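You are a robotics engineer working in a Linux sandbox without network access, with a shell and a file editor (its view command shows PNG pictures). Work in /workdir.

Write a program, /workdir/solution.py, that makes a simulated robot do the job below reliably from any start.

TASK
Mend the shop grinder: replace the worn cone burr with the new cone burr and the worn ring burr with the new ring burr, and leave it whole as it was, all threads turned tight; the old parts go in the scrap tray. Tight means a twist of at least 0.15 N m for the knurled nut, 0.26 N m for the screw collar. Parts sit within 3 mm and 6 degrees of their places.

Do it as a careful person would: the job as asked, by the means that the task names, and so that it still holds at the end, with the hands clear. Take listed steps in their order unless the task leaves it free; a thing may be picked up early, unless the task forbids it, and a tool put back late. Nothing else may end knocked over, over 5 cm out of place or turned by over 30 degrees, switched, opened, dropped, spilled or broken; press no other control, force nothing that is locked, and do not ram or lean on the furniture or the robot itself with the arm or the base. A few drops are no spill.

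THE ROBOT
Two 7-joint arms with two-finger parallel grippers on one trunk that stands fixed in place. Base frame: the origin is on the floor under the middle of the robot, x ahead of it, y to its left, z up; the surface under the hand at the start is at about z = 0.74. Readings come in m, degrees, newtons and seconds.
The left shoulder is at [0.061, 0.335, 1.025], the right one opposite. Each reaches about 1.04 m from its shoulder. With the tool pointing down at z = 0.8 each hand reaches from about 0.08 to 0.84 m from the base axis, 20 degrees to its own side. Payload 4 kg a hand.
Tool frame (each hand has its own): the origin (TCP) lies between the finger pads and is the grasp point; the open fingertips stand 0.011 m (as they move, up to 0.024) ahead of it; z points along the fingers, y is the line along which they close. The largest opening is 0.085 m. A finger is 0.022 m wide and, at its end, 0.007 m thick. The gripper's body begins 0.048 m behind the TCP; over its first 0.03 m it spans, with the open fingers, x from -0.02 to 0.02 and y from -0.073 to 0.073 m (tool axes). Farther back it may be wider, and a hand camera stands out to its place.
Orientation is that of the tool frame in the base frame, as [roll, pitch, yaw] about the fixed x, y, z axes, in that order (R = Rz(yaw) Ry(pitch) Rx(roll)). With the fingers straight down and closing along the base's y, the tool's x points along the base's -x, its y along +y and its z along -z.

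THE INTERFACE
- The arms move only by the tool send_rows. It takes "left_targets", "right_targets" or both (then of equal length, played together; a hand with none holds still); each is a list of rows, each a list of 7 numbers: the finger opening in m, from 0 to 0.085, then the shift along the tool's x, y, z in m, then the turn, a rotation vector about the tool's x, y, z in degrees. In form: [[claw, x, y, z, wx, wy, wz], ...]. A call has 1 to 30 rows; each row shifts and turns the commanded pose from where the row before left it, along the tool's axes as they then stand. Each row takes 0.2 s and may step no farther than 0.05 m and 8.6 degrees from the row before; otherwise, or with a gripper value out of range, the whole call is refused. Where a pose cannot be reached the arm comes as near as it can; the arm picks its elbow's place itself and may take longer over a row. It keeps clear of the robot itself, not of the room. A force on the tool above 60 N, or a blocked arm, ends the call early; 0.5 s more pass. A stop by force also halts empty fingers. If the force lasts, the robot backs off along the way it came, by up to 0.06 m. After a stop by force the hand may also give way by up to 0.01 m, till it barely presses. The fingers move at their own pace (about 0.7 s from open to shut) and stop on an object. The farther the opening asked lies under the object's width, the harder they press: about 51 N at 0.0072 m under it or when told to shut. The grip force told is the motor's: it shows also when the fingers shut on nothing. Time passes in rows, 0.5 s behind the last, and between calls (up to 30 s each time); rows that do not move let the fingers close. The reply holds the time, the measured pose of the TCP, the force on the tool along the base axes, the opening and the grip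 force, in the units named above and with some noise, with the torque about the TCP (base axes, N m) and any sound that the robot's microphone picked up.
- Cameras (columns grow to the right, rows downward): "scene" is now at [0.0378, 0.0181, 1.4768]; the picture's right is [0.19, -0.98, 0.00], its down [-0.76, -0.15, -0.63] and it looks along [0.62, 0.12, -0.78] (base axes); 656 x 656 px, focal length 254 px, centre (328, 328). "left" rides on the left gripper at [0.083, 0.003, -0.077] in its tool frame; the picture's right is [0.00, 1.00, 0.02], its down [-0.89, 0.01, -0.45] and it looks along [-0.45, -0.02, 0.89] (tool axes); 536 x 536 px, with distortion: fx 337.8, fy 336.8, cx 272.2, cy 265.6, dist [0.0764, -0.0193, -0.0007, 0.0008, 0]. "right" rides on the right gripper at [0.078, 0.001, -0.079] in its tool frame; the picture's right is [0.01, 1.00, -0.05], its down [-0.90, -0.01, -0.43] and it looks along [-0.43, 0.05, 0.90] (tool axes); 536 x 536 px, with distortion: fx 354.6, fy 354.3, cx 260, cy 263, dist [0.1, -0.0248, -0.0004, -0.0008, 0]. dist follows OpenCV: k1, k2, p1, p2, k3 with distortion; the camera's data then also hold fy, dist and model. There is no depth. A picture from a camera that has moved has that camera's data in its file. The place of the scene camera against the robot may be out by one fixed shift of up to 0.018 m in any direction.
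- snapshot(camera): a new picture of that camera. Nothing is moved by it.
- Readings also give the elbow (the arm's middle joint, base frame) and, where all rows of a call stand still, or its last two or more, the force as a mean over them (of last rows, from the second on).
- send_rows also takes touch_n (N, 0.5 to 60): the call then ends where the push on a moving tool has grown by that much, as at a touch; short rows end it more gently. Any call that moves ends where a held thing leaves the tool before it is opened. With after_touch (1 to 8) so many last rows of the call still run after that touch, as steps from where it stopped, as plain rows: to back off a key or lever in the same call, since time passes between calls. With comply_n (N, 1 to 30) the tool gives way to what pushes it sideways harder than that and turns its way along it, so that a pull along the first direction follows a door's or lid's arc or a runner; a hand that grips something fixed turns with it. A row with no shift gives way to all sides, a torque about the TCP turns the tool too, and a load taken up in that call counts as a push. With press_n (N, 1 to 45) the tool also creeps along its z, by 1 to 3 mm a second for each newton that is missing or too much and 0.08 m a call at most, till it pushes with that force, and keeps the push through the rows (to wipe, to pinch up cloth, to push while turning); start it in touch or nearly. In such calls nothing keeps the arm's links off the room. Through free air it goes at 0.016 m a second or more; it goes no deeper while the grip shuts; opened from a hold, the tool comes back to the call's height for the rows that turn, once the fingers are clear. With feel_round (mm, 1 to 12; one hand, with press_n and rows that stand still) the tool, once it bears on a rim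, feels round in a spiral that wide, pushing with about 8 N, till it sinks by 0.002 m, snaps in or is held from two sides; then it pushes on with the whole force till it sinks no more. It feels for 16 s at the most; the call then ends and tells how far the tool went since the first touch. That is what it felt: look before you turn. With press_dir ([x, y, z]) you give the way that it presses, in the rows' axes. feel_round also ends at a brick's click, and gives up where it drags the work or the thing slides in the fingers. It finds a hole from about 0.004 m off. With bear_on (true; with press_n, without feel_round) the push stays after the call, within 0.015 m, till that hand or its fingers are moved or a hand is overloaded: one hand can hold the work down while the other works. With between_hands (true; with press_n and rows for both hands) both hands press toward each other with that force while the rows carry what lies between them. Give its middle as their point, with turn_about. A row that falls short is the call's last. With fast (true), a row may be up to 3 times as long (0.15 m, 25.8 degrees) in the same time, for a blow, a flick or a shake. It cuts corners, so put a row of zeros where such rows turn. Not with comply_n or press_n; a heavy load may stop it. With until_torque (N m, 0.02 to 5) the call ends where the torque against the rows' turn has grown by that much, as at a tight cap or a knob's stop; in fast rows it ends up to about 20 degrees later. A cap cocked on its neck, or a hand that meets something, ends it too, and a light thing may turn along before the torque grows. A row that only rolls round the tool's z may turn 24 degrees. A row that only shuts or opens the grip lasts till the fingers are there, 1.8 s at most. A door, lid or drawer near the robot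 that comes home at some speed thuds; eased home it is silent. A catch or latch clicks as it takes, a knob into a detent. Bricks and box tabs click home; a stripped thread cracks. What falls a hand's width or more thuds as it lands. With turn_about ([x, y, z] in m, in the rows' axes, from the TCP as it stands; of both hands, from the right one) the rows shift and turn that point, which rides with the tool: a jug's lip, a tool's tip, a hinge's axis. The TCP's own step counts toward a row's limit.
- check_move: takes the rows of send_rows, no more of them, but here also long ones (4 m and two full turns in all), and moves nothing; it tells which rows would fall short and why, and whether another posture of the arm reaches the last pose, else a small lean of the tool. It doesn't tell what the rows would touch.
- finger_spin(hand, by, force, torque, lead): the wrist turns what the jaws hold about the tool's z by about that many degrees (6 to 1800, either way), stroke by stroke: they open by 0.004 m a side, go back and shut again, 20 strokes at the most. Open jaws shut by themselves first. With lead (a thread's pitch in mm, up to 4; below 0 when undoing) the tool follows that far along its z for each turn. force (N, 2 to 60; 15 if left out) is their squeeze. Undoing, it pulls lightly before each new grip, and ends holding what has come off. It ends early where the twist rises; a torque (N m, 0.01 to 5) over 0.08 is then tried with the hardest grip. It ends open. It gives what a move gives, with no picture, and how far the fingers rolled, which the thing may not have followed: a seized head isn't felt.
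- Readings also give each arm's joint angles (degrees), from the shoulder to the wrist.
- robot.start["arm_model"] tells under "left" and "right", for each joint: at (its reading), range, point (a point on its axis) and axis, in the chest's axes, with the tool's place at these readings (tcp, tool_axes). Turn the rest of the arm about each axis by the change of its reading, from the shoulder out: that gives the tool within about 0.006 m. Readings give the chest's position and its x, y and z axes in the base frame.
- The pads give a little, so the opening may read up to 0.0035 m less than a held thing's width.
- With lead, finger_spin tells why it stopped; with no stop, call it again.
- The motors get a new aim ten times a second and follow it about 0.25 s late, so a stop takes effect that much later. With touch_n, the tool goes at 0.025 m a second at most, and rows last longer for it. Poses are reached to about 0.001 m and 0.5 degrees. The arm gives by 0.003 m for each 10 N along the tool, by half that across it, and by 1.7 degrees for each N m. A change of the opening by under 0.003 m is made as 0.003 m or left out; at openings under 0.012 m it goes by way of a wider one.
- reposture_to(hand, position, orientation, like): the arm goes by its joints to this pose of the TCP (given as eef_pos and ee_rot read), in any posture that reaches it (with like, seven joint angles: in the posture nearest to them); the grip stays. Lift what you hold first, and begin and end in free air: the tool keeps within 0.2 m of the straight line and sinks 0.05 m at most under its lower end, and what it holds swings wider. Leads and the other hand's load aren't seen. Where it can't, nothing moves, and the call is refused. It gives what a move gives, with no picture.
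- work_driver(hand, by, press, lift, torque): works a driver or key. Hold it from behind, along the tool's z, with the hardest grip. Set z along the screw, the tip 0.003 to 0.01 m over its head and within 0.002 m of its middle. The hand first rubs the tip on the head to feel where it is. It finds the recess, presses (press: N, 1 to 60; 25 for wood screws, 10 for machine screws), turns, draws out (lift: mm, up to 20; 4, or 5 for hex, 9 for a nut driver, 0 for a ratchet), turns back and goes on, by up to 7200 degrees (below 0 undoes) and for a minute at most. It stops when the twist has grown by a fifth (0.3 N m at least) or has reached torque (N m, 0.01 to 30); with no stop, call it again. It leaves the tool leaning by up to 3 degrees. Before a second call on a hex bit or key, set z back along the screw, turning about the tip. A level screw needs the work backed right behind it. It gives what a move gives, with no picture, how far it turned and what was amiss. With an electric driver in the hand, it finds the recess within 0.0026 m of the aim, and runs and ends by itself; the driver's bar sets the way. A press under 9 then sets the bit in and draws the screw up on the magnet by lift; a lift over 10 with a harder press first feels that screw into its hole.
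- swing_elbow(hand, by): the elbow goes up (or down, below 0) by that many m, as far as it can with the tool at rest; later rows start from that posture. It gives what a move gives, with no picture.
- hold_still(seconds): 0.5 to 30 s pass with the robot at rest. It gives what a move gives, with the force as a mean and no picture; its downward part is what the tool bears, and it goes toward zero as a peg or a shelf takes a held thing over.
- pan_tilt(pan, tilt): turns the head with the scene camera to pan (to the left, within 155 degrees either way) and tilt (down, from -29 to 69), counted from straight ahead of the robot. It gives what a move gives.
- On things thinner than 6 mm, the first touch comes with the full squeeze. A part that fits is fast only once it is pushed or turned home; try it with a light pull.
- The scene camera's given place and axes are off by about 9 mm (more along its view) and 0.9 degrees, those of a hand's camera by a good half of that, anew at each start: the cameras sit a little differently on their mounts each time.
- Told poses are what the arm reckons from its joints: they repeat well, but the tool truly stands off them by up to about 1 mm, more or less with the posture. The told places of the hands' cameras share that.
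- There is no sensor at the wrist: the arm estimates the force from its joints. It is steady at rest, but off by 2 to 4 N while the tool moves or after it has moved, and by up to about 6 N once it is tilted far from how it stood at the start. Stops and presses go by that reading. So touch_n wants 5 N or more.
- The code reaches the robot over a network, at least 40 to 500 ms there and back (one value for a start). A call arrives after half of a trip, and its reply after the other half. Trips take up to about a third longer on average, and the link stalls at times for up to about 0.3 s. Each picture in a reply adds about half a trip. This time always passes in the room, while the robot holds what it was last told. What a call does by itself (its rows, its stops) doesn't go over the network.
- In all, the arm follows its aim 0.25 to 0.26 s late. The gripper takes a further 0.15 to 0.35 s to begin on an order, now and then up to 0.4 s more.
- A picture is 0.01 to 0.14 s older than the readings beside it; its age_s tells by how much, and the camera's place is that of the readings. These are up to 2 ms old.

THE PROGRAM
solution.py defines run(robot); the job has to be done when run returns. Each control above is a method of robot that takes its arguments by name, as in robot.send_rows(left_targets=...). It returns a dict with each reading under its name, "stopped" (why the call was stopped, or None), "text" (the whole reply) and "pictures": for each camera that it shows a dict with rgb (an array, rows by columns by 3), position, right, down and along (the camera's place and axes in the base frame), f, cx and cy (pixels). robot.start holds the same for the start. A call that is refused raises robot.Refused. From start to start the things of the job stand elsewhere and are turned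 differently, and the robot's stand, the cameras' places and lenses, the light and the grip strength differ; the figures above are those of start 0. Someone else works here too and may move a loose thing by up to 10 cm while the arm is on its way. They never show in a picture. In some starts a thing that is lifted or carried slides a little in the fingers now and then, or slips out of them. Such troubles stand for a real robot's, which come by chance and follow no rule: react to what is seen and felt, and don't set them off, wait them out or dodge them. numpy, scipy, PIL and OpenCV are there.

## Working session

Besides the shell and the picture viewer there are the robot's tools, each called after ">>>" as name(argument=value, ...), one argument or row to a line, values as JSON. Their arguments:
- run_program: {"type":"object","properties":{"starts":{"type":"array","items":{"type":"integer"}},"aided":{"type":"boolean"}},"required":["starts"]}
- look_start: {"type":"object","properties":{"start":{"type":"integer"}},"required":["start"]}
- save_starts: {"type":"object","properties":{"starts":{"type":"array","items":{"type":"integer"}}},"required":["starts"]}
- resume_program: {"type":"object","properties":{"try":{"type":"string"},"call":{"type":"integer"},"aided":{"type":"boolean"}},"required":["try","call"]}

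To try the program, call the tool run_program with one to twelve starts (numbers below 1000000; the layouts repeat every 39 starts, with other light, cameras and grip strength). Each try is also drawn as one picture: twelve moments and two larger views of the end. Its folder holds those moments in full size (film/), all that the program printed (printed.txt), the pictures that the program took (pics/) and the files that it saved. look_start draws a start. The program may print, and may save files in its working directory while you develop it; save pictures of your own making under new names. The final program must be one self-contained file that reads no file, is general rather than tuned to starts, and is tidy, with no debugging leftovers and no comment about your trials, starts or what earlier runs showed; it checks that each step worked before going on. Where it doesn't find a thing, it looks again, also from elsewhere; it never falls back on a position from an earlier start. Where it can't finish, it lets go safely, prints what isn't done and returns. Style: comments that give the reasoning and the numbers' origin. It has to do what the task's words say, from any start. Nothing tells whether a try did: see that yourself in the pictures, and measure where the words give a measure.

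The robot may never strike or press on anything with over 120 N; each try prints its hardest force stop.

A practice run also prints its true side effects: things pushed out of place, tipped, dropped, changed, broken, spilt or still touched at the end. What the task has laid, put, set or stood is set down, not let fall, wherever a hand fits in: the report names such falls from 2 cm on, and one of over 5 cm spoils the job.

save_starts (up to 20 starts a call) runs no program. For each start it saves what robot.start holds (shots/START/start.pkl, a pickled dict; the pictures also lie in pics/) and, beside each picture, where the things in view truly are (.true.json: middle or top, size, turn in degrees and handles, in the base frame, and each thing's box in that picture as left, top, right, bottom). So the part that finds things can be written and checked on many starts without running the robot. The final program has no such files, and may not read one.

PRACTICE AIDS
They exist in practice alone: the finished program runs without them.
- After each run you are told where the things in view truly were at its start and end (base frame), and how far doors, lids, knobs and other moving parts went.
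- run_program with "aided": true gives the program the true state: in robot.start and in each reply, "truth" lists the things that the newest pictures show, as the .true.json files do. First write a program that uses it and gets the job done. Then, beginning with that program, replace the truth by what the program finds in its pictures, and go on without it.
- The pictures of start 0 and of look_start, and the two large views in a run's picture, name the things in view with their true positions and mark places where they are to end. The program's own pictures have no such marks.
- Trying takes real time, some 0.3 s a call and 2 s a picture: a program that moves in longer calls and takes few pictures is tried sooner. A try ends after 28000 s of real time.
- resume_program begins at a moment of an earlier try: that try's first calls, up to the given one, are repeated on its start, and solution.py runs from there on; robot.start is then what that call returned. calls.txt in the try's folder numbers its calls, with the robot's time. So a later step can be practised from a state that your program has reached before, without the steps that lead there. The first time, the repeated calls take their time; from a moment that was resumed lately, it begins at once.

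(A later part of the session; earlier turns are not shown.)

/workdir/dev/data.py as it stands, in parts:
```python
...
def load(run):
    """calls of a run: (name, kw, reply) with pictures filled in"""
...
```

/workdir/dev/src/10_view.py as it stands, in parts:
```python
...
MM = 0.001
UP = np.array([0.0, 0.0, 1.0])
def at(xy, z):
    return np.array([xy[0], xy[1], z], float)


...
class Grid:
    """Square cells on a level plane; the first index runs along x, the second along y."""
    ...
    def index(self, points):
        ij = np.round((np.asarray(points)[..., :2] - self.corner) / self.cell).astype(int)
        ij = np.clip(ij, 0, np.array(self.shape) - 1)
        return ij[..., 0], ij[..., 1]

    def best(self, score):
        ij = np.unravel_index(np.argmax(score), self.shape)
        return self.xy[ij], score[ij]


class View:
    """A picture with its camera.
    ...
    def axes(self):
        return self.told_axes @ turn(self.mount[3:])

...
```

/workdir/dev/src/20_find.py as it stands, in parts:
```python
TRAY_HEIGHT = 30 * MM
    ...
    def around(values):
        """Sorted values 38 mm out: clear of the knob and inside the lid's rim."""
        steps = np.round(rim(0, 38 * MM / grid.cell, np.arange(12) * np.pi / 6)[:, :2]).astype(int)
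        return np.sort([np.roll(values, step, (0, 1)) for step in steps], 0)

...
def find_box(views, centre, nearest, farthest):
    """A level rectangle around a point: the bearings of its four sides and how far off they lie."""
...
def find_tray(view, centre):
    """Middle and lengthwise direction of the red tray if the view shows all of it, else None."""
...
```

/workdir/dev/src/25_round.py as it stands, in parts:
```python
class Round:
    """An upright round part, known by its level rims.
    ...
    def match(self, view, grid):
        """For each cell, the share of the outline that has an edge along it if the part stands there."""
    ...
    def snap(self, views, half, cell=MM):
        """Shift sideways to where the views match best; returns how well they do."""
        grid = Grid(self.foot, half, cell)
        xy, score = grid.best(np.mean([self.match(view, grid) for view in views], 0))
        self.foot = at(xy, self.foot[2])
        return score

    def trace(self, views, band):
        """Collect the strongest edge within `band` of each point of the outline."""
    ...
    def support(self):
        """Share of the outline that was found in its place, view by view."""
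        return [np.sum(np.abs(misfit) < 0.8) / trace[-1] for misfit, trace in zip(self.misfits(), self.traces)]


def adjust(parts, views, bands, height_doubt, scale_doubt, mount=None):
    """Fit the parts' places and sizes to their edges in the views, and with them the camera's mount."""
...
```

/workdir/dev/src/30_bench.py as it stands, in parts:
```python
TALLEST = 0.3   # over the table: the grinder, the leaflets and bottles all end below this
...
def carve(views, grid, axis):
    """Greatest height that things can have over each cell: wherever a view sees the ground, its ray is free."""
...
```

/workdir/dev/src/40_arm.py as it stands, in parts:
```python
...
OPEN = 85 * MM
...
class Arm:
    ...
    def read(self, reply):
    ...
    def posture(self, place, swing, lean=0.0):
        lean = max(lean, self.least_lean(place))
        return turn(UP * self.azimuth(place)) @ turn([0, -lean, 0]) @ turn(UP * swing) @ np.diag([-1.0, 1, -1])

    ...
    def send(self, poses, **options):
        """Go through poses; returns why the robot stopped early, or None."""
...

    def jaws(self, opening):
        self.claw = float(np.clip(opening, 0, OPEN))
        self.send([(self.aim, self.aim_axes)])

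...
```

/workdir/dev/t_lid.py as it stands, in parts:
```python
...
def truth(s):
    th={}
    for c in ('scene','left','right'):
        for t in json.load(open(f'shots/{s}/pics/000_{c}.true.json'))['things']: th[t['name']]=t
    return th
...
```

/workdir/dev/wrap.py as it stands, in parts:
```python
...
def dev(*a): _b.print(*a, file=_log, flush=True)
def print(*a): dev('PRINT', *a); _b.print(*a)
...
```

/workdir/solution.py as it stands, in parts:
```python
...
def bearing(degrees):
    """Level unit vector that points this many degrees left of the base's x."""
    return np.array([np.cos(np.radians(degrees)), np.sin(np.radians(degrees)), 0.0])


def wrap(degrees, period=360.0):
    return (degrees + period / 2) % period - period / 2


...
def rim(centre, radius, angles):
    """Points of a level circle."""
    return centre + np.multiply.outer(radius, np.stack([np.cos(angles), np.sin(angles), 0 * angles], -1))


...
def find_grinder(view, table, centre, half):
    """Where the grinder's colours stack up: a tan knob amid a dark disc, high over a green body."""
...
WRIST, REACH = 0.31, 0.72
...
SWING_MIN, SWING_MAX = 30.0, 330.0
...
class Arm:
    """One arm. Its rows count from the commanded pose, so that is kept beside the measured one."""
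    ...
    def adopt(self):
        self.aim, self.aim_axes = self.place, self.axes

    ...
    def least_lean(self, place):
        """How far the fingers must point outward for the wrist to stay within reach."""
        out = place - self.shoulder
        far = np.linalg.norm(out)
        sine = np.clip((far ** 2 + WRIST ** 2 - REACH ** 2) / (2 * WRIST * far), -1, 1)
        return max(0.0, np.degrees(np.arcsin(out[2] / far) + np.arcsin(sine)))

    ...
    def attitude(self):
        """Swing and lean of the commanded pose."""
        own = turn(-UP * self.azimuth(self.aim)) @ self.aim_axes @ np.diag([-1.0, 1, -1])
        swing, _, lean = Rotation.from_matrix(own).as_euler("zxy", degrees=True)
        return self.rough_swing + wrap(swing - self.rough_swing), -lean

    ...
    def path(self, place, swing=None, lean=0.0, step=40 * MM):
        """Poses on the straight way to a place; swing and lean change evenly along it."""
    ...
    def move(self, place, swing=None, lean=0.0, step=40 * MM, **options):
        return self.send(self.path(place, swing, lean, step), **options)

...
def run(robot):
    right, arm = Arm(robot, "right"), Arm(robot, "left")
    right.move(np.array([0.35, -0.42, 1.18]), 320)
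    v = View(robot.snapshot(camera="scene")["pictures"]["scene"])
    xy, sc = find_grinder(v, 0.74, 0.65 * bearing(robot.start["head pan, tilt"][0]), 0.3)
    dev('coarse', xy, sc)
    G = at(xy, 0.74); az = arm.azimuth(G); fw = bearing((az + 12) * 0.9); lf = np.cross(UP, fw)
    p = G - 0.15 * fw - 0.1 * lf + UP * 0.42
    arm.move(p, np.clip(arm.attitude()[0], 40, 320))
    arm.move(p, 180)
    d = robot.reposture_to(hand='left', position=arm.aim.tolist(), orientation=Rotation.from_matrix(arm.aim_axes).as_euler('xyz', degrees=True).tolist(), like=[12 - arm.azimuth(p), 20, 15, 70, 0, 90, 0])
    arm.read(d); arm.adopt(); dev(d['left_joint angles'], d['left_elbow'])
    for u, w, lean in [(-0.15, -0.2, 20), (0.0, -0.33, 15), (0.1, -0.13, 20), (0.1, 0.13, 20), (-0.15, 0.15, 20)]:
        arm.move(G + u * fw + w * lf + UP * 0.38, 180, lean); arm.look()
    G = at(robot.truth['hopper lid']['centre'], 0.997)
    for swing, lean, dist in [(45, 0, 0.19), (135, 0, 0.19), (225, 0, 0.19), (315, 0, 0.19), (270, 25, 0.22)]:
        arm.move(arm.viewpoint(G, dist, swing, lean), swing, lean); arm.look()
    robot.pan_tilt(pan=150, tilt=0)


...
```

View /workdir/pics/a.png

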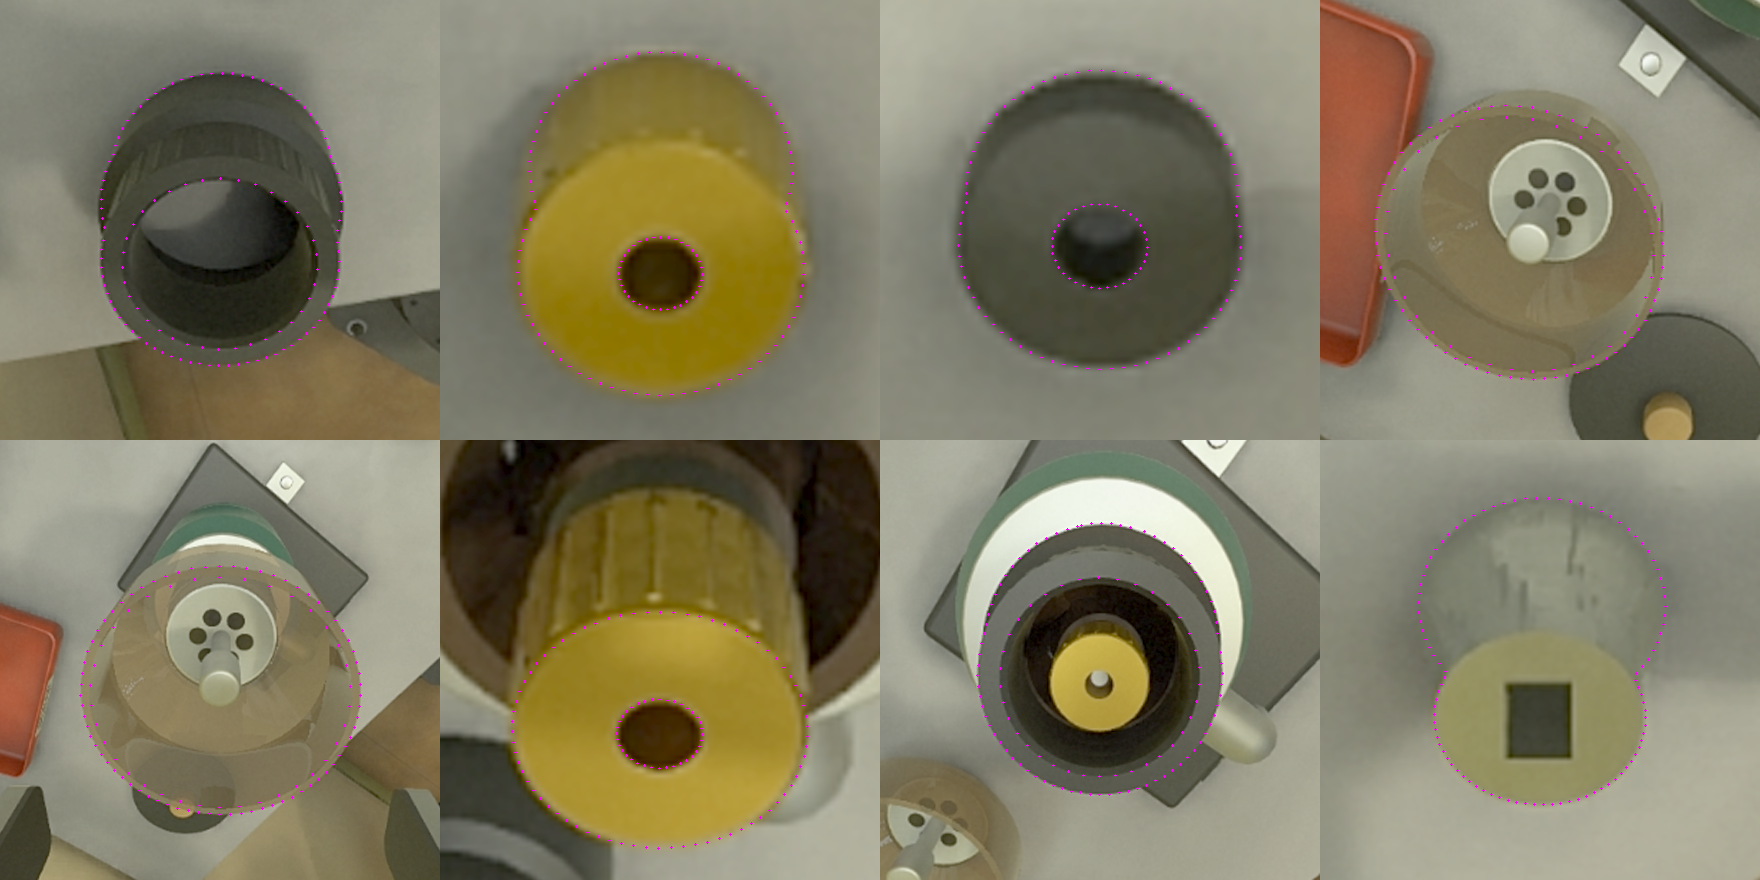

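```bash
cd /workdir && cat > dev/src/27_part.py <<'EOF'


# The parts in the order in which they come off, in mm for a grinder of nominal size, as measured with
# the robot's cameras and jaws. After the rims and the bore come: the greatest radius; the height; the
# foot's height over the table when seated; how far above its seat the part begins to engage; the width
# in the jaws; and how high over the foot the fingertips go, which keeps them off the part below.
KINDS = {
    "lid": ([(51.4, 6.5), (51.4, 9.7)], None, 52, 31, 236, 7, 24, 16),
    "hopper": ([(50, 86)], 46.5, 50, 86, 156, 8, 3.3, 61),
    "collar": ([(30, 0), (30, 18), (25.6, 48)], 21, 30, 48, 116, 8, 51.3, 29),
    "ring burr": ([(22.8, 22)], 18.6, 23, 22, 115, 6, 45.9, 11),
    "nut": ([(10.4, 0), (10.4, 16.5)], 3, 11, 16.5, 147, 13, 20.4, 4),
    "spacer": ([(9.5, 0), (9.5, 8)], 3.2, 10, 8, 139, 21, 18.9, 1.8),
    "cone burr": ([(11.2, 23.5)], None, 15, 24, 115, 45, 21.9, 12.6),
}
# Pitch (mm), and the twist to end with (N m): twice what is asked, as the wrist reads it to 0.1 only.
THREADS = {"nut": (1.0, 0.35), "collar": (0.75, 0.5)}
THREAD_LENGTH = 4.7 * MM


def tips_ahead(opening):
    """The fingers swing on links, so their tips come forward from 11 to 24 mm as they shut."""
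    return np.sqrt(0.0571 ** 2 - (opening / 2 - 0.0054) ** 2) - 0.0324


class Part(Round):
    """A part of the grinder; `yaw` is how far it is turned from the way it sits in the grinder."""

    def __init__(self, kind, axis, scale, state=""):
        super().__init__(*KINDS[kind][:2])
        self.kind, self.name = kind, f"{state} {kind}".strip()
        self.yaw = 0.0
        self.resize(scale)
        self.foot = axis + UP * self.seat

    def resize(self, scale):
        self.scale = scale
        self.radius, self.height, self.seat, self.entry, self.width, tips = np.array(KINDS[self.kind][2:]) * MM * scale
        # The point of the part's axis that is level with the pads, and where that lies in the tool's
        # frame. The hopper is wider than the jaws open, so it is taken by its wall.
        self.waist = tips + 5 * MM
        beside = 47.8 * MM * scale if self.kind == "hopper" else 0.0
        self.in_jaws = np.array([0, beside, tips_ahead(self.width) - 5 * MM])
        self.opening = self.width + 16 * MM
EOF
cat >> dev/src/30_bench.py <<'EOF'


class Bench:
    """What stands on the table: a map of heights for all that stays put, and the parts as cylinders."""

    def __init__(self, views, axis, back, tray, parts):
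        self.axis, self.parts = axis, parts
        self.grid = Grid(axis + [0.02, -0.05, 0], [0.38, 0.48], 4 * MM)
        self.heights, self.bare = carve(views, self.grid, axis)
        ahead, aside = self.offsets(axis, back)
        # Beyond the table stand walls, except in front of it.
        self.heights[ahead < np.percentile(ahead[self.bare], 1) + 0.015] = 0
        # Carving overrates the things that are known better: the burrs, the tray, and the grinder's
        # plate with its tabs, its spout, body and shaft.
        for part in parts:
            self.heights[self.distances(part.foot) < part.radius + 0.014] = 0
        self.heights[self.under(tray, 0.014)] = 0
        self.heights[(np.abs(ahead + 0.02) < 0.1) & (np.abs(aside) < 0.095)] = 0
        self.heights[(np.abs(ahead + 0.02) < 0.085) & (np.abs(aside) < 0.07)] = 0.012
        self.heights[(np.abs(ahead + 0.05) < 0.055) & (np.abs(aside) < 0.016)] = 0.115
        self.heights[self.distances(axis) < 0.058] = 0.125
        self.heights[self.distances(axis) < 0.008] = 0.172
        self.set_tray(tray)

    def offsets(self, middle, direction):
        return np.moveaxis((self.grid.points(0) - middle) @ np.transpose([direction, np.cross(UP, direction)]), -1, 0)

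    def distances(self, point):
        return np.linalg.norm(self.grid.xy - point[:2], axis=-1)

    def under(self, tray, margin=0.0):
        along, across = np.abs(self.offsets(*tray))
        return (along < 0.075 + margin) & (across < 0.055 + margin)

    def set_tray(self, tray):
        self.tray = tray
        heights = np.where(self.under(tray), TRAY_HEIGHT, self.heights)
        levels = np.arange(0, TALLEST + 0.1, self.grid.cell)
        self.room = ndimage.distance_transform_edt(heights[..., None] <= levels, self.grid.cell)

    def gap(self, balls, but=None):
        """Least distance from some balls (x, y, z, radius) to anything on the table but one part."""
        points = balls[:, :3]
        levels = np.clip(np.round((points[:, 2] - self.axis[2]) / self.grid.cell), 0, self.room.shape[2] - 1)
        gaps = self.room[(*self.grid.index(points), levels.astype(int))]
        for part in self.parts:
            if part is not but:
                off = points - part.foot
                beyond = [np.hypot(off[:, 0], off[:, 1]) - part.radius, off[:, 2] - part.height]
                gaps = np.minimum(gaps, np.hypot(*np.maximum(beyond, 0)))
        return (gaps - balls[:, 3]).min()

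    def spots(self, part, shoulder, reach):
        """Bare places for a part, the best first: near the grinder, with room for the hand around."""
        bare = self.bare & ~self.under(self.tray)
        slack = [ndimage.distance_transform_edt(bare, self.grid.cell) - part.radius - 0.02,
                 self.room[..., int(0.1 / self.grid.cell)] - 0.09,
                 2 * (reach - self.distances(shoulder))]
        for other in self.parts:
            if other is not part:
                wanted = 0.025 + 0.6 * max(part.height, other.height)
                slack.append((self.distances(other.foot) - part.radius - other.radius - wanted) / 3)
        score = 20 * np.minimum(np.min(slack, 0), 0) - self.distances(self.axis)
        for _ in range(30):
            xy, _ = self.grid.best(score)
            score[self.distances(xy) < 0.02] = -np.inf
            yield at(xy, self.axis[2])
EOF
python - <<'EOF'
s=open('/workdir/dev/src/40_arm.py').read()
a=s.index('    def jaws(')
s=s[:a]+'''    def shift(self, place, step=20 * MM, **options):
        """Go straight to a place without turning."""
        count = int(np.linalg.norm(place - self.aim) / step) + 1
        return self.send([(mark, self.aim_axes) for mark in np.linspace(self.aim, place, count + 1)[1:]], **options)

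    def feel(self, place, step=1.5 * MM):
        """Go straight toward a place; True if something is in the way, which is then pressed lightly.

        The force reading wanders by up to 4 N, so a touch counts only if the tool also stays
        behind when it is sent 2.5 mm (about 8 N) further.
        """
        way = (place - self.aim) / np.linalg.norm(place - self.aim)
        while way @ (place - self.aim) > 0.2 * MM and self.shift(place, step, touch_n=6):
            before = self.place
            self.shift(self.aim + way * 2.5 * MM)
            if way @ (self.place - before) < 1.4 * MM:
                return True
        return False

    def jaws(self, opening):
        self.claw = float(np.clip(opening, 0, OPEN))
        self.shift(self.aim)

    def place_for(self, point, offset, swing, lean=0.0):
        """Place of the TCP that brings a point of the tool's frame to a point of the room."""
        place = point + UP * offset[2]
        for _ in range(14):
            place = (place + point - self.posture(place, swing, lean) @ offset) / 2
        return place

    def viewpoint(self, target, distance, swing, lean=0.0):
        """Place of the TCP from which the camera looks straight at a target."""
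        return self.place_for(target, self.eye + distance * self.gaze, swing, lean)

    def look(self):
        # A picture is up to 0.14 s old, so the arm first rests for a row.
        self.shift(self.aim)
        reply = self.robot.snapshot(camera=self.side)
        return View(reply["pictures"][self.side], self.mount)


def heading(axes):
    """Bearing that the hand faces, away from its camera."""
    return np.degrees(np.arctan2(-axes[0, 1], axes[1, 1]))


def hand_balls(opening):
    """Balls (x, y, z, radius in the tool's frame) that cover fingers, links, body, camera and wrist."""
    half = opening / 2 / MM
    side = np.array([(x, half + 4, z, 6) for x in (-6, 6) for z in (16, 4)]
                    + [(0, half + 10, -12, 12), (0, 0.6 * half + 30, -30, 18), (0, 53, -60, 20), (55, 30, -160, 18)])
    middle = [(0, 0, -90, 40), (0, 0, -140, 40), (85, 0, -95, 28)] + [(0, 0, z, 48) for z in (-190, -250, -310)]
    return np.vstack([side, side * [1, -1, 1, 1], middle]) * MM
'''
open('/workdir/dev/src/40_arm.py','w').write(s)
EOF
cat > dev/t_lay.py <<'EOF'
import json,glob,numpy as np,pickle
for s in range(39):
    T={}
    for f in glob.glob(f'shots/{s}/pics/*.true.json')+glob.glob(f'shots/{s}/*.true.json'):
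        j=json.load(open(f)); j=j if isinstance(j,list) else j.get('things',j)
        for t in j: T[t['name']]=t
    def d(n):
        if n not in T: return '--'
        c=np.array(T[n].get('centre',T[n].get('top')))[:2]-[0.061,0.335]; return f"{np.linalg.norm(c):.2f}@{np.degrees(np.arctan2(c[1],c[0])):.0f}"
    print(s,*[d(n) for n in ('hopper lid','scrap tray','new ring burr','new cone burr')],end=' | ' if s%3<2 else '\n')
EOF
python dev/t_lay.py
```

```text
0 0.59@-23 0.67@-3 0.62@-40 0.55@-48 | 1 0.60@-20 0.67@-1 0.61@-41 0.79@-34 | 2 0.50@-13 0.58@7 0.57@-43 0.63@-37
3 0.49@-19 0.57@6 0.38@-30 0.65@-48 | 4 0.62@-17 0.67@2 0.73@-23 0.60@-30 | 5 0.42@-21 0.49@5 0.56@-50 0.53@-26
6 0.62@-16 0.71@0 0.69@-40 0.58@-31 | 7 0.54@-8 0.63@12 0.65@-26 0.52@-25 | 8 0.53@-8 0.61@12 0.65@-20 0.54@-30
9 0.59@-21 0.70@-5 0.54@-46 0.48@-29 | 10 0.53@-19 0.59@5 0.54@-37 0.63@-47 | 11 0.45@-8 0.51@15 0.36@-23 0.50@-31
12 0.57@-21 0.67@-4 0.56@-40 0.72@-28 | 13 0.57@2 0.65@22 0.58@-11 0.68@6 | 14 0.60@-20 0.69@-1 0.68@-33 0.81@-36
15 0.52@-8 0.63@15 0.60@-1 0.70@-29 | 16 0.55@-8 0.65@13 0.62@-17 0.58@-27 | 17 0.60@-8 0.69@9 0.67@-26 0.58@-23
18 0.54@-14 0.64@7 0.64@-43 0.57@-35 | 19 0.64@-23 0.72@-6 0.73@-34 0.61@-34 | 20 0.62@-20 0.71@-1 0.68@-31 0.48@-25
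21 0.63@-11 0.71@4 0.58@-30 0.74@-5 | 22 0.57@-22 0.62@-2 0.59@-42 0.61@-34 | 23 0.58@-19 0.65@1 0.66@-36 0.64@-49
24 0.64@-6 0.73@10 0.65@-16 0.74@-20 | 25 0.63@-10 0.70@9 0.89@-31 0.57@-25 | 26 0.60@-16 0.66@3 0.68@-37 0.69@-30
27 0.52@-8 0.58@13 0.61@-27 0.51@-26 | 28 0.65@-30 0.73@-11 0.72@-52 0.62@-46 | 29 0.58@2 0.67@18 0.60@-22 0.51@-12
30 0.49@-17 0.55@7 0.48@-46 0.64@-25 | 31 0.62@-22 0.70@-5 0.71@-33 0.74@-29 | 32 0.45@-13 0.53@14 0.59@-31 0.51@-37
33 0.48@-10 0.57@12 0.61@-20 0.52@-23 | 34 0.41@19 0.51@45 0.53@11 0.48@6 | 35 0.64@-20 0.71@-4 0.75@-19 0.56@-33
36 0.45@-10 0.50@12 0.57@-20 0.48@-31 | 37 0.52@1 0.61@20 0.52@-15 0.64@-30 | 38 0.42@-15 0.50@14 0.44@-44 0.55@-26
```

```bash
cd /workdir && cat > dev/src/50_job.py <<'EOF'


TABLE = 0.74                          # about, by the task; the true height is found by touch
SWINGS = np.arange(45.0, 316, 15)
MARGIN = 15 * MM                      # kept to everything while travelling


class Trouble(Exception):
    """A step has not worked out."""


class Mender:
    """Does the job with the left arm, which has the grinder and the tray on its side."""

    def __init__(self, robot):
        self.robot = robot
        self.arm = Arm(robot, "left")
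        self.axis = self.back = self.bench = None
        self.held = self.hold = self.twist = None

    # ---- Finding one's way about ----

    def sight_grinder(self):
        """Rough place of the grinder, from the head."""
        Arm(self.robot, "right").move(np.array([0.35, -0.42, 1.18]), 320)
        pan, tilt = self.robot.start["head pan, tilt"]
        for aside in (0, -20, 20):
            if aside:
                self.arm.move(np.array([0.3, 0.4, 1.2]), 40)
                self.robot.pan_tilt(pan=pan + aside, tilt=tilt)
            view = View(self.robot.snapshot(camera="scene")["pictures"]["scene"])
            xy, score = find_grinder(view, TABLE, 0.65 * bearing(pan + aside), 0.3)
            dev('coarse', xy, score)  #dev
            if score > 0.33:
                return at(xy, TABLE)
        raise Trouble("the grinder is not to be seen")

    def ready_arm(self, grinder):
        """Bring the hand out toward the grinder with the elbow upright, where it is clear of the wall."""
        arm = self.arm
        azimuth = arm.azimuth(grinder) - 12
        place = at(arm.shoulder + 0.48 * bearing(azimuth), TABLE + 0.42)
        arm.move(place, np.clip(arm.attitude()[0], 40, 320))
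        arm.move(place, 180)
        orientation = Rotation.from_matrix(arm.aim_axes).as_euler("xyz", degrees=True).tolist()
        arm.read(self.robot.reposture_to(hand="left", position=place.tolist(), orientation=orientation,
                                         like=[12 - azimuth, 20, 15, 70, 0, 90, 0]))
        arm.adopt()

    def gaze(self, target, distance, swing, lean=0.0):
        """Look at a point from high above everything."""
        self.arm.move(self.arm.viewpoint(target, distance, swing, lean), swing, lean)
        return self.arm.look()

    def calibrate(self, grinder):
        """Measure the lid, and on its round rim how the hand camera truly sits."""
        arm = self.arm
        views = [self.gaze(grinder + UP * 0.25, 0.27, 180, 20)]
        xy, score = find_grinder(views[0], TABLE, grinder, 0.1)
        dev('first', xy, score)  #dev
        lid = Part("lid", at(xy, TABLE), 1.04)
        views += [self.gaze(lid.top, 0.19, swing) for swing in (135, 45, 225, 315)]

        def retrace(views):
            # Until the mount is known, each view shows the rim at a place and size of its own.
            lid.traces = []
            for view in views:
                guesses = [Round(KINDS["lid"][0], None, lid.foot, scale) for scale in np.arange(0.85, 1.3, 0.02)]
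                scores = [guess.snap([view], 0.035) for guess in guesses]
                dev('retrace', max(scores), guesses[np.argmax(scores)].scale)  #dev
                if max(scores) > 0.55:
                    guess = guesses[np.argmax(scores)]
                    guess.trace([view], 2 * MM)
                    lid.traces += guess.traces
            if len(lid.traces) < 4:
                raise Trouble("the grinder's lid is not to be seen")

        retrace(views)
        adjust([lid], views, [0, 2 * MM], 0.02, 0.05, arm.mount)
        dev('lid', lid.foot, lid.scale, arm.mount, lid.support())  #dev
        # Pictures taken around one axis hardly tell height from size; a touch on the knob does.
        knob = lid.foot + UP * (lid.height + tips_ahead(0))
        arm.claw = 0.0
        arm.move(knob + UP * 0.035, 225)
        if not arm.feel(knob - UP * 0.03):
            raise Trouble("the lid's knob is not where it was seen")
        lid.foot = lid.foot + UP * (arm.place - knob)[2]
        arm.move(knob + UP * 0.035)
        arm.claw = OPEN
        views += [self.gaze(lid.top + 0.05 * bearing(arm.azimuth(knob) + side), 0.22, 180) for side in (-60, 60)]
        retrace(views)
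        adjust([lid], views, [0, 2 * MM, 1.5 * MM], 0.3 * MM, 0.1, arm.mount)
        lid.resize(lid.scale)
        dev('lid', lid.foot, lid.scale, arm.mount, lid.support()); versus(self, lid)  #dev
        return lid, views

    def survey(self):
        """Find the grinder, the tray and the new burrs, and map what else stands about."""
        grinder = self.sight_grinder()
        self.ready_arm(grinder)
        lid, views = self.calibrate(grinder)
        axis = self.axis = lid.foot - UP * lid.seat
        sides, _ = find_box(views, axis + UP * 8 * MM, 0.05, 0.115)
        back = bearing(min(sides, key=lambda side: abs(wrap(side - self.arm.azimuth(axis)))))
        left = np.cross(UP, back)
        for ahead, aside in [(-0.15, -0.2), (0, -0.33), (0.1, -0.13), (0.1, 0.13), (-0.15, 0.15)]:
            self.arm.move(axis + ahead * back + aside * left + UP * 0.38, 180, 20)
            views.append(self.arm.look())
        dev('back', sides)  #dev
        sides, _ = find_box(views, axis + UP * 8 * MM, 0.05, 0.115)
        self.back = max(sides, key=lambda side: bearing(side) @ back)
        dev('back', self.back)  #dev

        trays = [tray for tray in (find_tray(view, axis + 0.1 * back + 0.1 * left) for view in views) if tray]
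        if not trays:
            raise Trouble("the scrap tray is not to be seen")
        old = [lid] + [Part(kind, axis, lid.scale, "worn" * ("burr" in kind)) for kind in list(KINDS)[1:]]
        new = [Part(kind, axis, lid.scale, "new") for kind in KINDS if "burr" in kind]
        for burr in new:
            burr.foot = axis - 0.1 * left
            burr.foot = self.sightings(burr, views, [0.33, 0.42], 3)[0]
            versus(self, burr)  #dev
        self.bench = Bench(views, axis, bearing(self.back), trays[-1], old + new)
        dump('bench', self.bench.heights, self.bench.bare, axis, self.arm.mount, lid.scale)  #dev
        return old, new

    def sightings(self, part, views, half, agree):
        """Places around the part's last one where `agree` views show its outline, the likeliest first."""
        grid = Grid(part.foot, half, 1.5 * MM)
        score = np.sort([ndimage.maximum_filter(part.match(view, grid), 3) for view in views], 0)[-agree:].mean(0)
        score[np.linalg.norm(grid.xy - self.axis[:2], axis=-1) < 0.07] = 0
        places = []
        for _ in range(4):
            xy, best = grid.best(score)
            dev('sighting', part.name, xy, best)  #dev
            score[np.linalg.norm(grid.xy - xy, axis=-1) < 0.02] = 0
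            places.append(at(xy, self.axis[2]))
        return places

    # ---- Moving among the things on the table ----

    def gap(self, place, axes, opening, but=None):
        """Room left around the hand, and what it holds, at a pose."""
        balls = hand_balls(opening)
        if self.held:
            edge = rim(self.hold, self.held.radius, np.arange(16) * np.pi / 8)
            balls = np.vstack([balls, np.column_stack([edge, np.zeros(16)])])
        balls[:, :3] = place + balls[:, :3] @ axes.T
        return self.bench.gap(balls, but or self.held)

    def best_swing(self, point, offset, opening, swings=SWINGS, lean=0.0, but=None):
        """The swing with most room and least lean; among equals, the one nearest mid-range."""
        def merit(swing):
            place = self.arm.place_for(point, offset, swing, lean)
            room = self.gap(place, self.arm.posture(place, swing, lean), opening, but)
            return min(room, 0.025) - self.arm.least_lean(place) * MM - abs(swing - 180) * 1e-5
        return max(swings, key=merit)

    def free_swings(self, place, opening, lean=0.0, but=None):
        """The widest range of swings that the hand can sweep at a place, a quarter turn at least."""
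        gaps = np.array([self.gap(place, self.arm.posture(place, swing, lean), opening, but) for swing in SWINGS])
        enough = min(5 * MM, ndimage.minimum_filter1d(gaps, 7)[3:-3].max())
        runs, _ = ndimage.label(gaps >= enough)
        return SWINGS[runs == np.argmax(np.bincount(runs)[1:]) + 1][[0, -1]]

    def go(self, place, swing=None, lean=0.0, step=30 * MM):
        """A move through free air."""
        stopped = self.arm.move(place, swing, lean, step)
        self.check_hold()
        if stopped:
            raise Trouble(f"the arm was stopped: {stopped}")

    def travel(self, place, swing, lean=0.0):
        """Go up, over and down to a place; over at the lowest level that clears everything."""
        arm = self.arm
        way = [(arm.aim, arm.aim_axes)] + arm.path(place, swing, lean, 10 * MM)
        level = max(arm.aim[2], place[2])
        opening = max(arm.claw, arm.width)
        while min(self.gap(at(mark, level), axes, opening) for mark, axes in way) < MARGIN:
            level += 10 * MM
            if level > self.axis[2] + TALLEST + 0.12:
                break
        dev('travel', place, swing, lean, 'level', round(level - self.axis[2], 3))  #dev
        if level > arm.aim[2] + MM:
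            self.go(at(arm.aim, level), *arm.attitude())
        self.go(at(place, level), swing, lean)
        if level > place[2] + MM:
            self.go(place, swing, lean)

    def lower(self, place, beyond=0.0):
        """Come down to a place, or a little beyond; True if something bore the hand up."""
        arm = self.arm
        way = (place - arm.aim) / np.linalg.norm(place - arm.aim)
        # The joints stick by up to a millimetre; what they lag is made up for on the last stretch.
        for short in (16 * MM, 8 * MM):
            if way @ (place - arm.aim) > short + MM:
                if arm.feel(place - way * short, 5 * MM):
                    return True
                axes = arm.aim_axes
                arm.adopt()
                arm.send([(place - way * (short - 2 * MM), axes)])
        return arm.feel(place + way * beyond)

    # ---- Taking hold and letting go ----

    def grip(self, part, squeeze=8 * MM):
        """Shut the jaws on a part; True if they find its width."""
        arm = self.arm
        arm.jaws(part.width - squeeze)
        dev('grip', part.name, round((arm.width - part.width) / MM, 1))  #dev
        if abs(arm.width - part.width) > 2 * MM + 0.02 * part.width + 0.1 * MM * max(arm.attitude()[1], 0):
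            arm.jaws(part.opening)
            return False
        self.held, self.twist = part, part.yaw - heading(arm.axes)
        # Along the closing line the jaws have centred it; across that it stays as it stood.
        waist = (part.foot + UP * part.waist - arm.place) @ arm.axes
        waist[1] = part.in_jaws[1]
        self.hold = waist - part.waist * UP @ arm.axes
        return True

    def check_hold(self):
        part = self.held
        if part and self.arm.width < part.width - min(4 * MM, part.width / 2):
            self.held = None
            part.foot = at(self.arm.place + self.arm.axes @ self.hold, self.axis[2])
            raise Trouble(f"the {part.name} slipped out of the fingers")

    def release(self, wider=12 * MM):
        arm, part = self.arm, self.held
        part.foot, part.yaw = arm.place + arm.axes @ self.hold, heading(arm.axes) + self.twist
        self.held = None
        arm.jaws(arm.width + wider)

    def withdraw(self, part):
        """Draw the open fingers back over the part's top."""
        arm = self.arm
        self.go(arm.aim - arm.aim_axes[:, 2] * (part.height - part.waist + 0.03), *arm.attitude(), 10 * MM)

    def inspect(self, part):
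        """Look closely from two sides where the part should stand; the views if it is there."""
        arm = self.arm
        above = np.array([0, 0, max(part.height + 0.065, 0.09)])
        lean = arm.least_lean(part.foot + above)
        place = arm.place_for(part.foot, above, 180, lean)
        low, high = self.free_swings(place, OPEN, lean)
        middle = np.clip(180, low + 45, high - 45)
        arm.claw, views = OPEN, []
        for swing in sorted((middle - 45, middle + 45), key=lambda swing: abs(swing - arm.attitude()[0])):
            self.travel(place, swing, lean)
            views.append(arm.look())
        score = part.snap(views, 15 * MM, 0.75 * MM)
        dev('inspect', part.name, score)  #dev
        if score < 0.45:
            return None
        table = part.foot[2]
        adjust([part], views, [1.5 * MM, MM], 2 * MM, 0.002)
        dev('inspect dz', (part.foot[2] - table) / MM, part.support()); versus(self, part)  #dev
        part.foot = at(part.foot, table)
        if part.kind == "cone burr":
            # Its slot is 10 by 7.5 mm; on the shaft the long sides face the grinder's front and back.
            sides, offsets = find_box(views, part.top, 2.8 * MM, 6.5 * MM)
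            spans = offsets[:2] + offsets[2:]
            part.yaw = sides[np.argmin(spans)] - self.back
            dev('slot', spans, sides[np.argmin(spans)], part.yaw)  #dev
            if np.abs(np.sort(spans) / part.scale - [7.5 * MM, 10 * MM]).max() > 1.1 * MM:
                return None
        return views

    def locate(self, part):
        """Make sure of where a part stands on the table: someone may have moved it."""
        last = part.foot
        if self.inspect(part):
            return
        for half in (0.13, 0.25):
            views = []
            for side in (60, 180, 300):
                target = last + 0.45 * half * bearing(self.back + side)
                self.travel(self.arm.viewpoint(target, 0.33, 180, 20), 180, 20)
                views.append(self.arm.look())
            part.foot = last
            for part.foot in self.sightings(part, views, half, 2):
                if self.inspect(part):
                    return
        raise Trouble(f"the {part.name} is not to be found")

    def pick_up(self, part):
        """Take a part from the table, with the hand upright."""
        arm = self.arm
        for _ in range(5):
            self.locate(part)
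            waist = part.foot + UP * part.waist
            swings = SWINGS
            if part.kind in ("lid", "hopper"):
                swings = [swing for swing in SWINGS if abs(wrap(
                    swing + arm.azimuth(waist) - arm.azimuth(self.axis) - part.yaw - 180)) < 135]
            lean = arm.least_lean(waist + UP * 0.03)
            if lean:
                swings = [180]
            swing = self.best_swing(waist, part.in_jaws, part.opening, swings, lean, part)
            place = arm.place_for(waist, part.in_jaws, swing, lean)
            arm.claw = part.opening
            self.travel(place - arm.posture(place, swing, lean)[:, 2] * (part.height - part.waist + 0.04), swing, lean)
            self.lower(place)
            if arm.place[2] - place[2] > 3 * MM or not self.grip(part):
                self.withdraw(part)
                continue
            self.go(arm.aim + UP * 0.02, swing, lean, 10 * MM)
            inhand(self)  #dev
            if not lean:
                return
            # Out here only a leaning hand gets at it, so it is first brought nearer.
            self.park(lean, [swing])
        raise Trouble(f"the {part.name} could not be picked up")

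    def set_down(self, foot, swing, lean=0.0):
        """Stand the held part at a place; False, and still holding it, if something is in the way."""
        arm, part = self.arm, self.held
        place = arm.place_for(foot, self.hold, swing, lean)
        self.travel(place + UP * 0.1, swing, lean)
        self.go(place + UP * 0.05, swing, lean, 10 * MM)
        borne = self.lower(place, 12 * MM)
        self.check_hold()
        dev('set', part.name, borne, (arm.place - place) / MM)  #dev
        if not borne or arm.place[2] - place[2] > 7 * MM:
            self.go(arm.aim + UP * 0.03, swing, lean)
            return False
        self.release(10 * MM)
        self.withdraw(part)
        versus(self, part)  #dev
        return True

    def park(self, lean=0.0, swings=SWINGS):
        """Stand the held part on a bare place of the table."""
        arm, part = self.arm, self.held
        reach = REACH - 0.03 - part.height / 2 - abs(part.in_jaws[1]) / 2
        for wanted in (12 * MM, 0):
            for spot in self.bench.spots(part, arm.shoulder, reach):
                swing = self.best_swing(spot, self.hold, part.opening, swings, lean)
                place = arm.place_for(spot, self.hold, swing, lean)
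                if self.gap(place, arm.posture(place, swing, lean), part.opening) > wanted:
                    if self.set_down(spot, swing, lean):
                        return
        raise Trouble(f"there is no room for the {part.name}")

    def scrap(self):
        """Stand the held burr in the tray, the ring toward one end and the cone toward the other."""
        arm, bench, part = self.arm, self.bench, self.held
        for swing, distance in [(180, 0.36), (135, 0.42), (90, 0.45)]:
            # The camera looks past the tray, as the held part fills the lower half of its picture.
            target = bench.tray[0] + 0.11 * bearing(arm.azimuth(bench.tray[0]) + swing)
            self.travel(arm.viewpoint(target, distance, swing, 15), swing, 15)
            tray = find_tray(arm.look(), bench.tray[0])
            dev('tray', tray, bench.tray)  #dev
            if tray:
                break
        else:
            raise Trouble("the scrap tray is not to be found")
        middle, along = tray[0], tray[1] * np.sign(tray[1] @ bench.tray[1])
        bench.set_tray((middle, along))
        # The tray is 140 by 100 mm inside, and its floor 3 mm thick.
        spot = at(middle + along * (0.022 if part.kind == "ring burr" else -0.037), self.axis[2] + 3 * MM)
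        if not self.set_down(spot, self.best_swing(spot, self.hold, part.width + 10 * MM)):
            raise Trouble(f"the {part.name} does not go into the tray")

    # ---- Work on the grinder ----

    def find_axis(self, nut):
        """Take the grinder's axis from the nut, which sits on the shaft itself."""
        arm = self.arm
        place = nut.top + UP * 0.045
        low, high = self.free_swings(place, OPEN)
        arm.claw, views = OPEN, []
        for swing in np.linspace(high, low, 4):
            self.travel(place, swing)
            views.append(arm.look())
        face = Round(KINDS["nut"][0][1:], KINDS["nut"][1], nut.foot, nut.scale)
        if face.snap(views, 6 * MM, 0.5 * MM) < 0.3:
            raise Trouble("the nut is not to be seen")
        adjust([face], views, [2 * MM, MM], 2 * MM, 0.02)
        dev('axis', (face.foot - nut.foot) / MM, face.scale, face.support()); perview(face, views)  #dev
        self.axis[:2] = face.foot[:2]

    def unscrew(self, part, low, high):
        """Turn the held part off its thread, stroke by stroke, until it follows a light pull."""
        arm, place = self.arm, self.arm.aim
        rise = UP * THREADS[part.kind][0] * MM * (high - low) / 360
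        for _ in range(int(2 * THREAD_LENGTH / rise[2])):
            place = place + rise
            arm.move(place, high)
            before = arm.place
            arm.shift(place + UP * 5 * MM, 2.5 * MM)
            dev('pull', (arm.place - before)[2] / MM)  #dev
            if (arm.place - before)[2] > 3 * MM:
                return
            arm.shift(place)
            self.release()
            arm.move(place, low)
            if not self.grip(part):
                break
        raise Trouble(f"the {part.name} does not come off its thread")

    def take_off(self, part):
        """Lift a part off the grinder."""
        arm = self.arm
        part.foot = self.axis + UP * part.seat
        waist = part.foot + UP * part.waist
        swing = self.best_swing(waist, part.in_jaws, part.opening, but=part)
        place = arm.place_for(waist, part.in_jaws, swing)
        if part.kind in THREADS:
            swing, high = self.stroke
        arm.claw = part.opening
        self.travel(place + UP * (max(part.height, part.entry) - part.waist + 0.03), swing)
        self.lower(place)
        # Fingers that are a little too deep shut on the wider part below.
        for higher in (0, 1.5 * MM, 3 * MM):
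            if higher:
                arm.shift(place + UP * higher)
            if self.grip(part):
                break
        else:
            raise Trouble(f"the {part.name} could not be gripped")
        if part.kind in THREADS:
            self.unscrew(part, swing, high)
        arm.feel(arm.aim + UP * 6 * MM)
        self.go(arm.aim + UP * (part.entry + 0.015), step=5 * MM)
        inhand(self)  #dev

    def seat(self, part):
        """Lower the held part into its place, feeling about if it lands on an edge."""
        arm = self.arm
        foot = self.axis + UP * (part.seat + THREAD_LENGTH * (part.kind in THREADS))
        swing = self.stroke[1] if part.kind in THREADS else 180
        if part.kind in ("lid", "hopper", "cone burr"):
            # These go back turned as they were; the cone's slot fits both ways round.
            for _ in range(3):
                swing = -self.twist - arm.azimuth(arm.place_for(foot, self.hold, swing))
                swing = np.clip(180 + wrap(swing - 180, 180 if part.kind == "cone burr" else 360), SWING_MIN, SWING_MAX)
        place = arm.place_for(foot, self.hold, swing)
        entry = UP * (self.axis[2] + part.seat + part.entry - foot[2])
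        self.travel(at(place, max(place[2] + entry[2], self.axis[2] + 0.175 + self.hold[2]) + 0.02), swing)
        inhand(self)  #dev
        around = np.arange(6) * np.pi / 3
        for aside in [np.zeros(3), *rim(0, 1.1 * MM, around), *rim(0, 2.2 * MM, around + 0.5)]:
            for short in (10 * MM, 6 * MM, 3 * MM):
                self.go(place + aside + entry + UP * short, swing, step=5 * MM)
                arm.adopt()
            self.go(place + aside + entry + UP * 2 * MM, swing)
            arm.feel(place + aside - UP * 6 * MM)
            dev('seat', part.name, aside / MM, (arm.place - place) / MM)  #dev
            if arm.place[2] - place[2] < 2.7 * MM:
                return
        raise Trouble(f"the {part.name} does not go into its place")

    def screw_down(self, part):
        """Run the held part down its thread and tighten it."""
        arm = self.arm
        pitch, torque = THREADS[part.kind]
        low, high = self.stroke
        place, turned = at(self.axis, arm.place[2] - MM), 0.0
        while True:
            place = place - UP * pitch * MM * (high - low) / 360
            stopped = arm.move(place, low, until_torque=0.25)
            turned += high - arm.attitude()[0]
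            self.release()
            if stopped or turned / 360 * pitch * MM > 2 * THREAD_LENGTH:
                break
            arm.move(place, high)
            self.grip(part)
        dev('turned', part.name, turned / 360)  #dev
        arm.move(place, (low + high) / 2 + 30)
        reply = self.robot.finger_spin(hand="left", by=120, force=40, torque=torque, lead=pitch)
        stopped = arm.read(reply)
        arm.adopt()
        arm.jaws(part.opening)
        if "torque asked" not in (stopped or ""):
            raise Trouble(f"the {part.name} does not get tight")

    def put_on(self, part):
        self.pick_up(part)
        self.seat(part)
        if part.kind in THREADS:
            self.screw_down(part)
        else:
            self.release()
        part.foot = self.axis + UP * part.seat
        self.withdraw(part)
        versus(self, part)  #dev

    def mend(self):
        old, new = self.survey()
        lid, nut = old[0], old[4]
        knob = lid.foot[2]
        for part in old:
            if part.kind == "collar":
                self.find_axis(nut)
                self.stroke = self.free_swings(nut.top + UP * 0.035, OPEN)
                dev('stroke', self.stroke)  #dev
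            self.take_off(part)
            self.scrap() if "worn" in part.name else self.park()
            if part is lid:
                # The lid's way from its seat down to the table is the best measure of the grinder's size.
                self.axis[2] = lid.foot[2]
                scale = (knob - lid.foot[2]) / lid.seat * lid.scale
                dev('scale', lid.scale, scale, self.axis)  #dev
                for each in old + new:
                    each.resize(scale)
                for each in new:
                    each.foot = at(each.foot, self.axis[2])
        fresh = {part.kind: part for part in new}
        for part in reversed(old):
            self.put_on(fresh.get(part.kind, part))
        self.travel(at(self.axis - 0.15 * bearing(self.back), self.axis[2] + 0.4), 180)


def run(robot):
    mender = Mender(robot)
    try:
        mender.mend()
    except Trouble as trouble:
        print(f"The grinder is not mended: {trouble}.")
EOF
cat >> dev/wrap.py <<'EOF'
np.set_printoptions(precision=4, suppress=True, linewidth=200)
_NAMES = {'lid': 'hopper lid', 'hopper': 'bean hopper', 'collar': 'screw collar', 'nut': 'knurled nut', 'spacer': 'spacer ring'}
def versus(m, part):
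    t = m.robot.truth.get(_NAMES.get(part.name, part.name))
    dev('VS', part.name, part.foot, np.round((part.foot - at(t['centre'], t['foot_top_z'][0])) / MM, 1) if t else '')
def dump(name, *a): _pickle.dump(a, open(name + '.pkl', 'wb'))
def perview(face, views):
    out = []
    for v in views:
        p = Round(face.rims / MM, face.bore and face.bore / MM, face.foot, face.scale); adjust([p], [v], [1.5 * MM, MM], 1e-5, 0.01)
        out.append(np.round((p.foot - face.foot)[:2] / MM, 2))
    dev('perview', *out)
def inhand(m):
    arm, part = m.arm, m.held; v = arm.look(); foot = arm.place + arm.axes @ m.hold
    p = Round(part.rims[-1:] / MM, part.bore and part.bore / MM, foot, part.scale)
    s = p.snap([v], 6 * MM, 0.5 * MM); adjust([p], [v], [MM, MM], 1e-5, 0.03)
    dev('INHAND', part.name, round(s, 2), np.round((p.foot - foot) @ arm.axes / MM, 2), 'size', round(p.scale / part.scale, 3), np.round(p.support(), 2), 'hold', np.round(m.hold / MM, 1))
EOF
cat > dev/build.sh <<'EOF'
#!/bin/bash
# dev/build.sh [final]
cd /workdir
if [ "$1" = final ]; then cat dev/src/*.py | grep -v '#dev$' > solution.py; else cat dev/src/*.py dev/wrap.py $1 > solution.py; fi
python -m py_compile solution.py && wc -l solution.py; rm -rf __pycache__
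EOF
chmod +x dev/build.sh; dev/build.sh
```

```text
1203 solution.py
```

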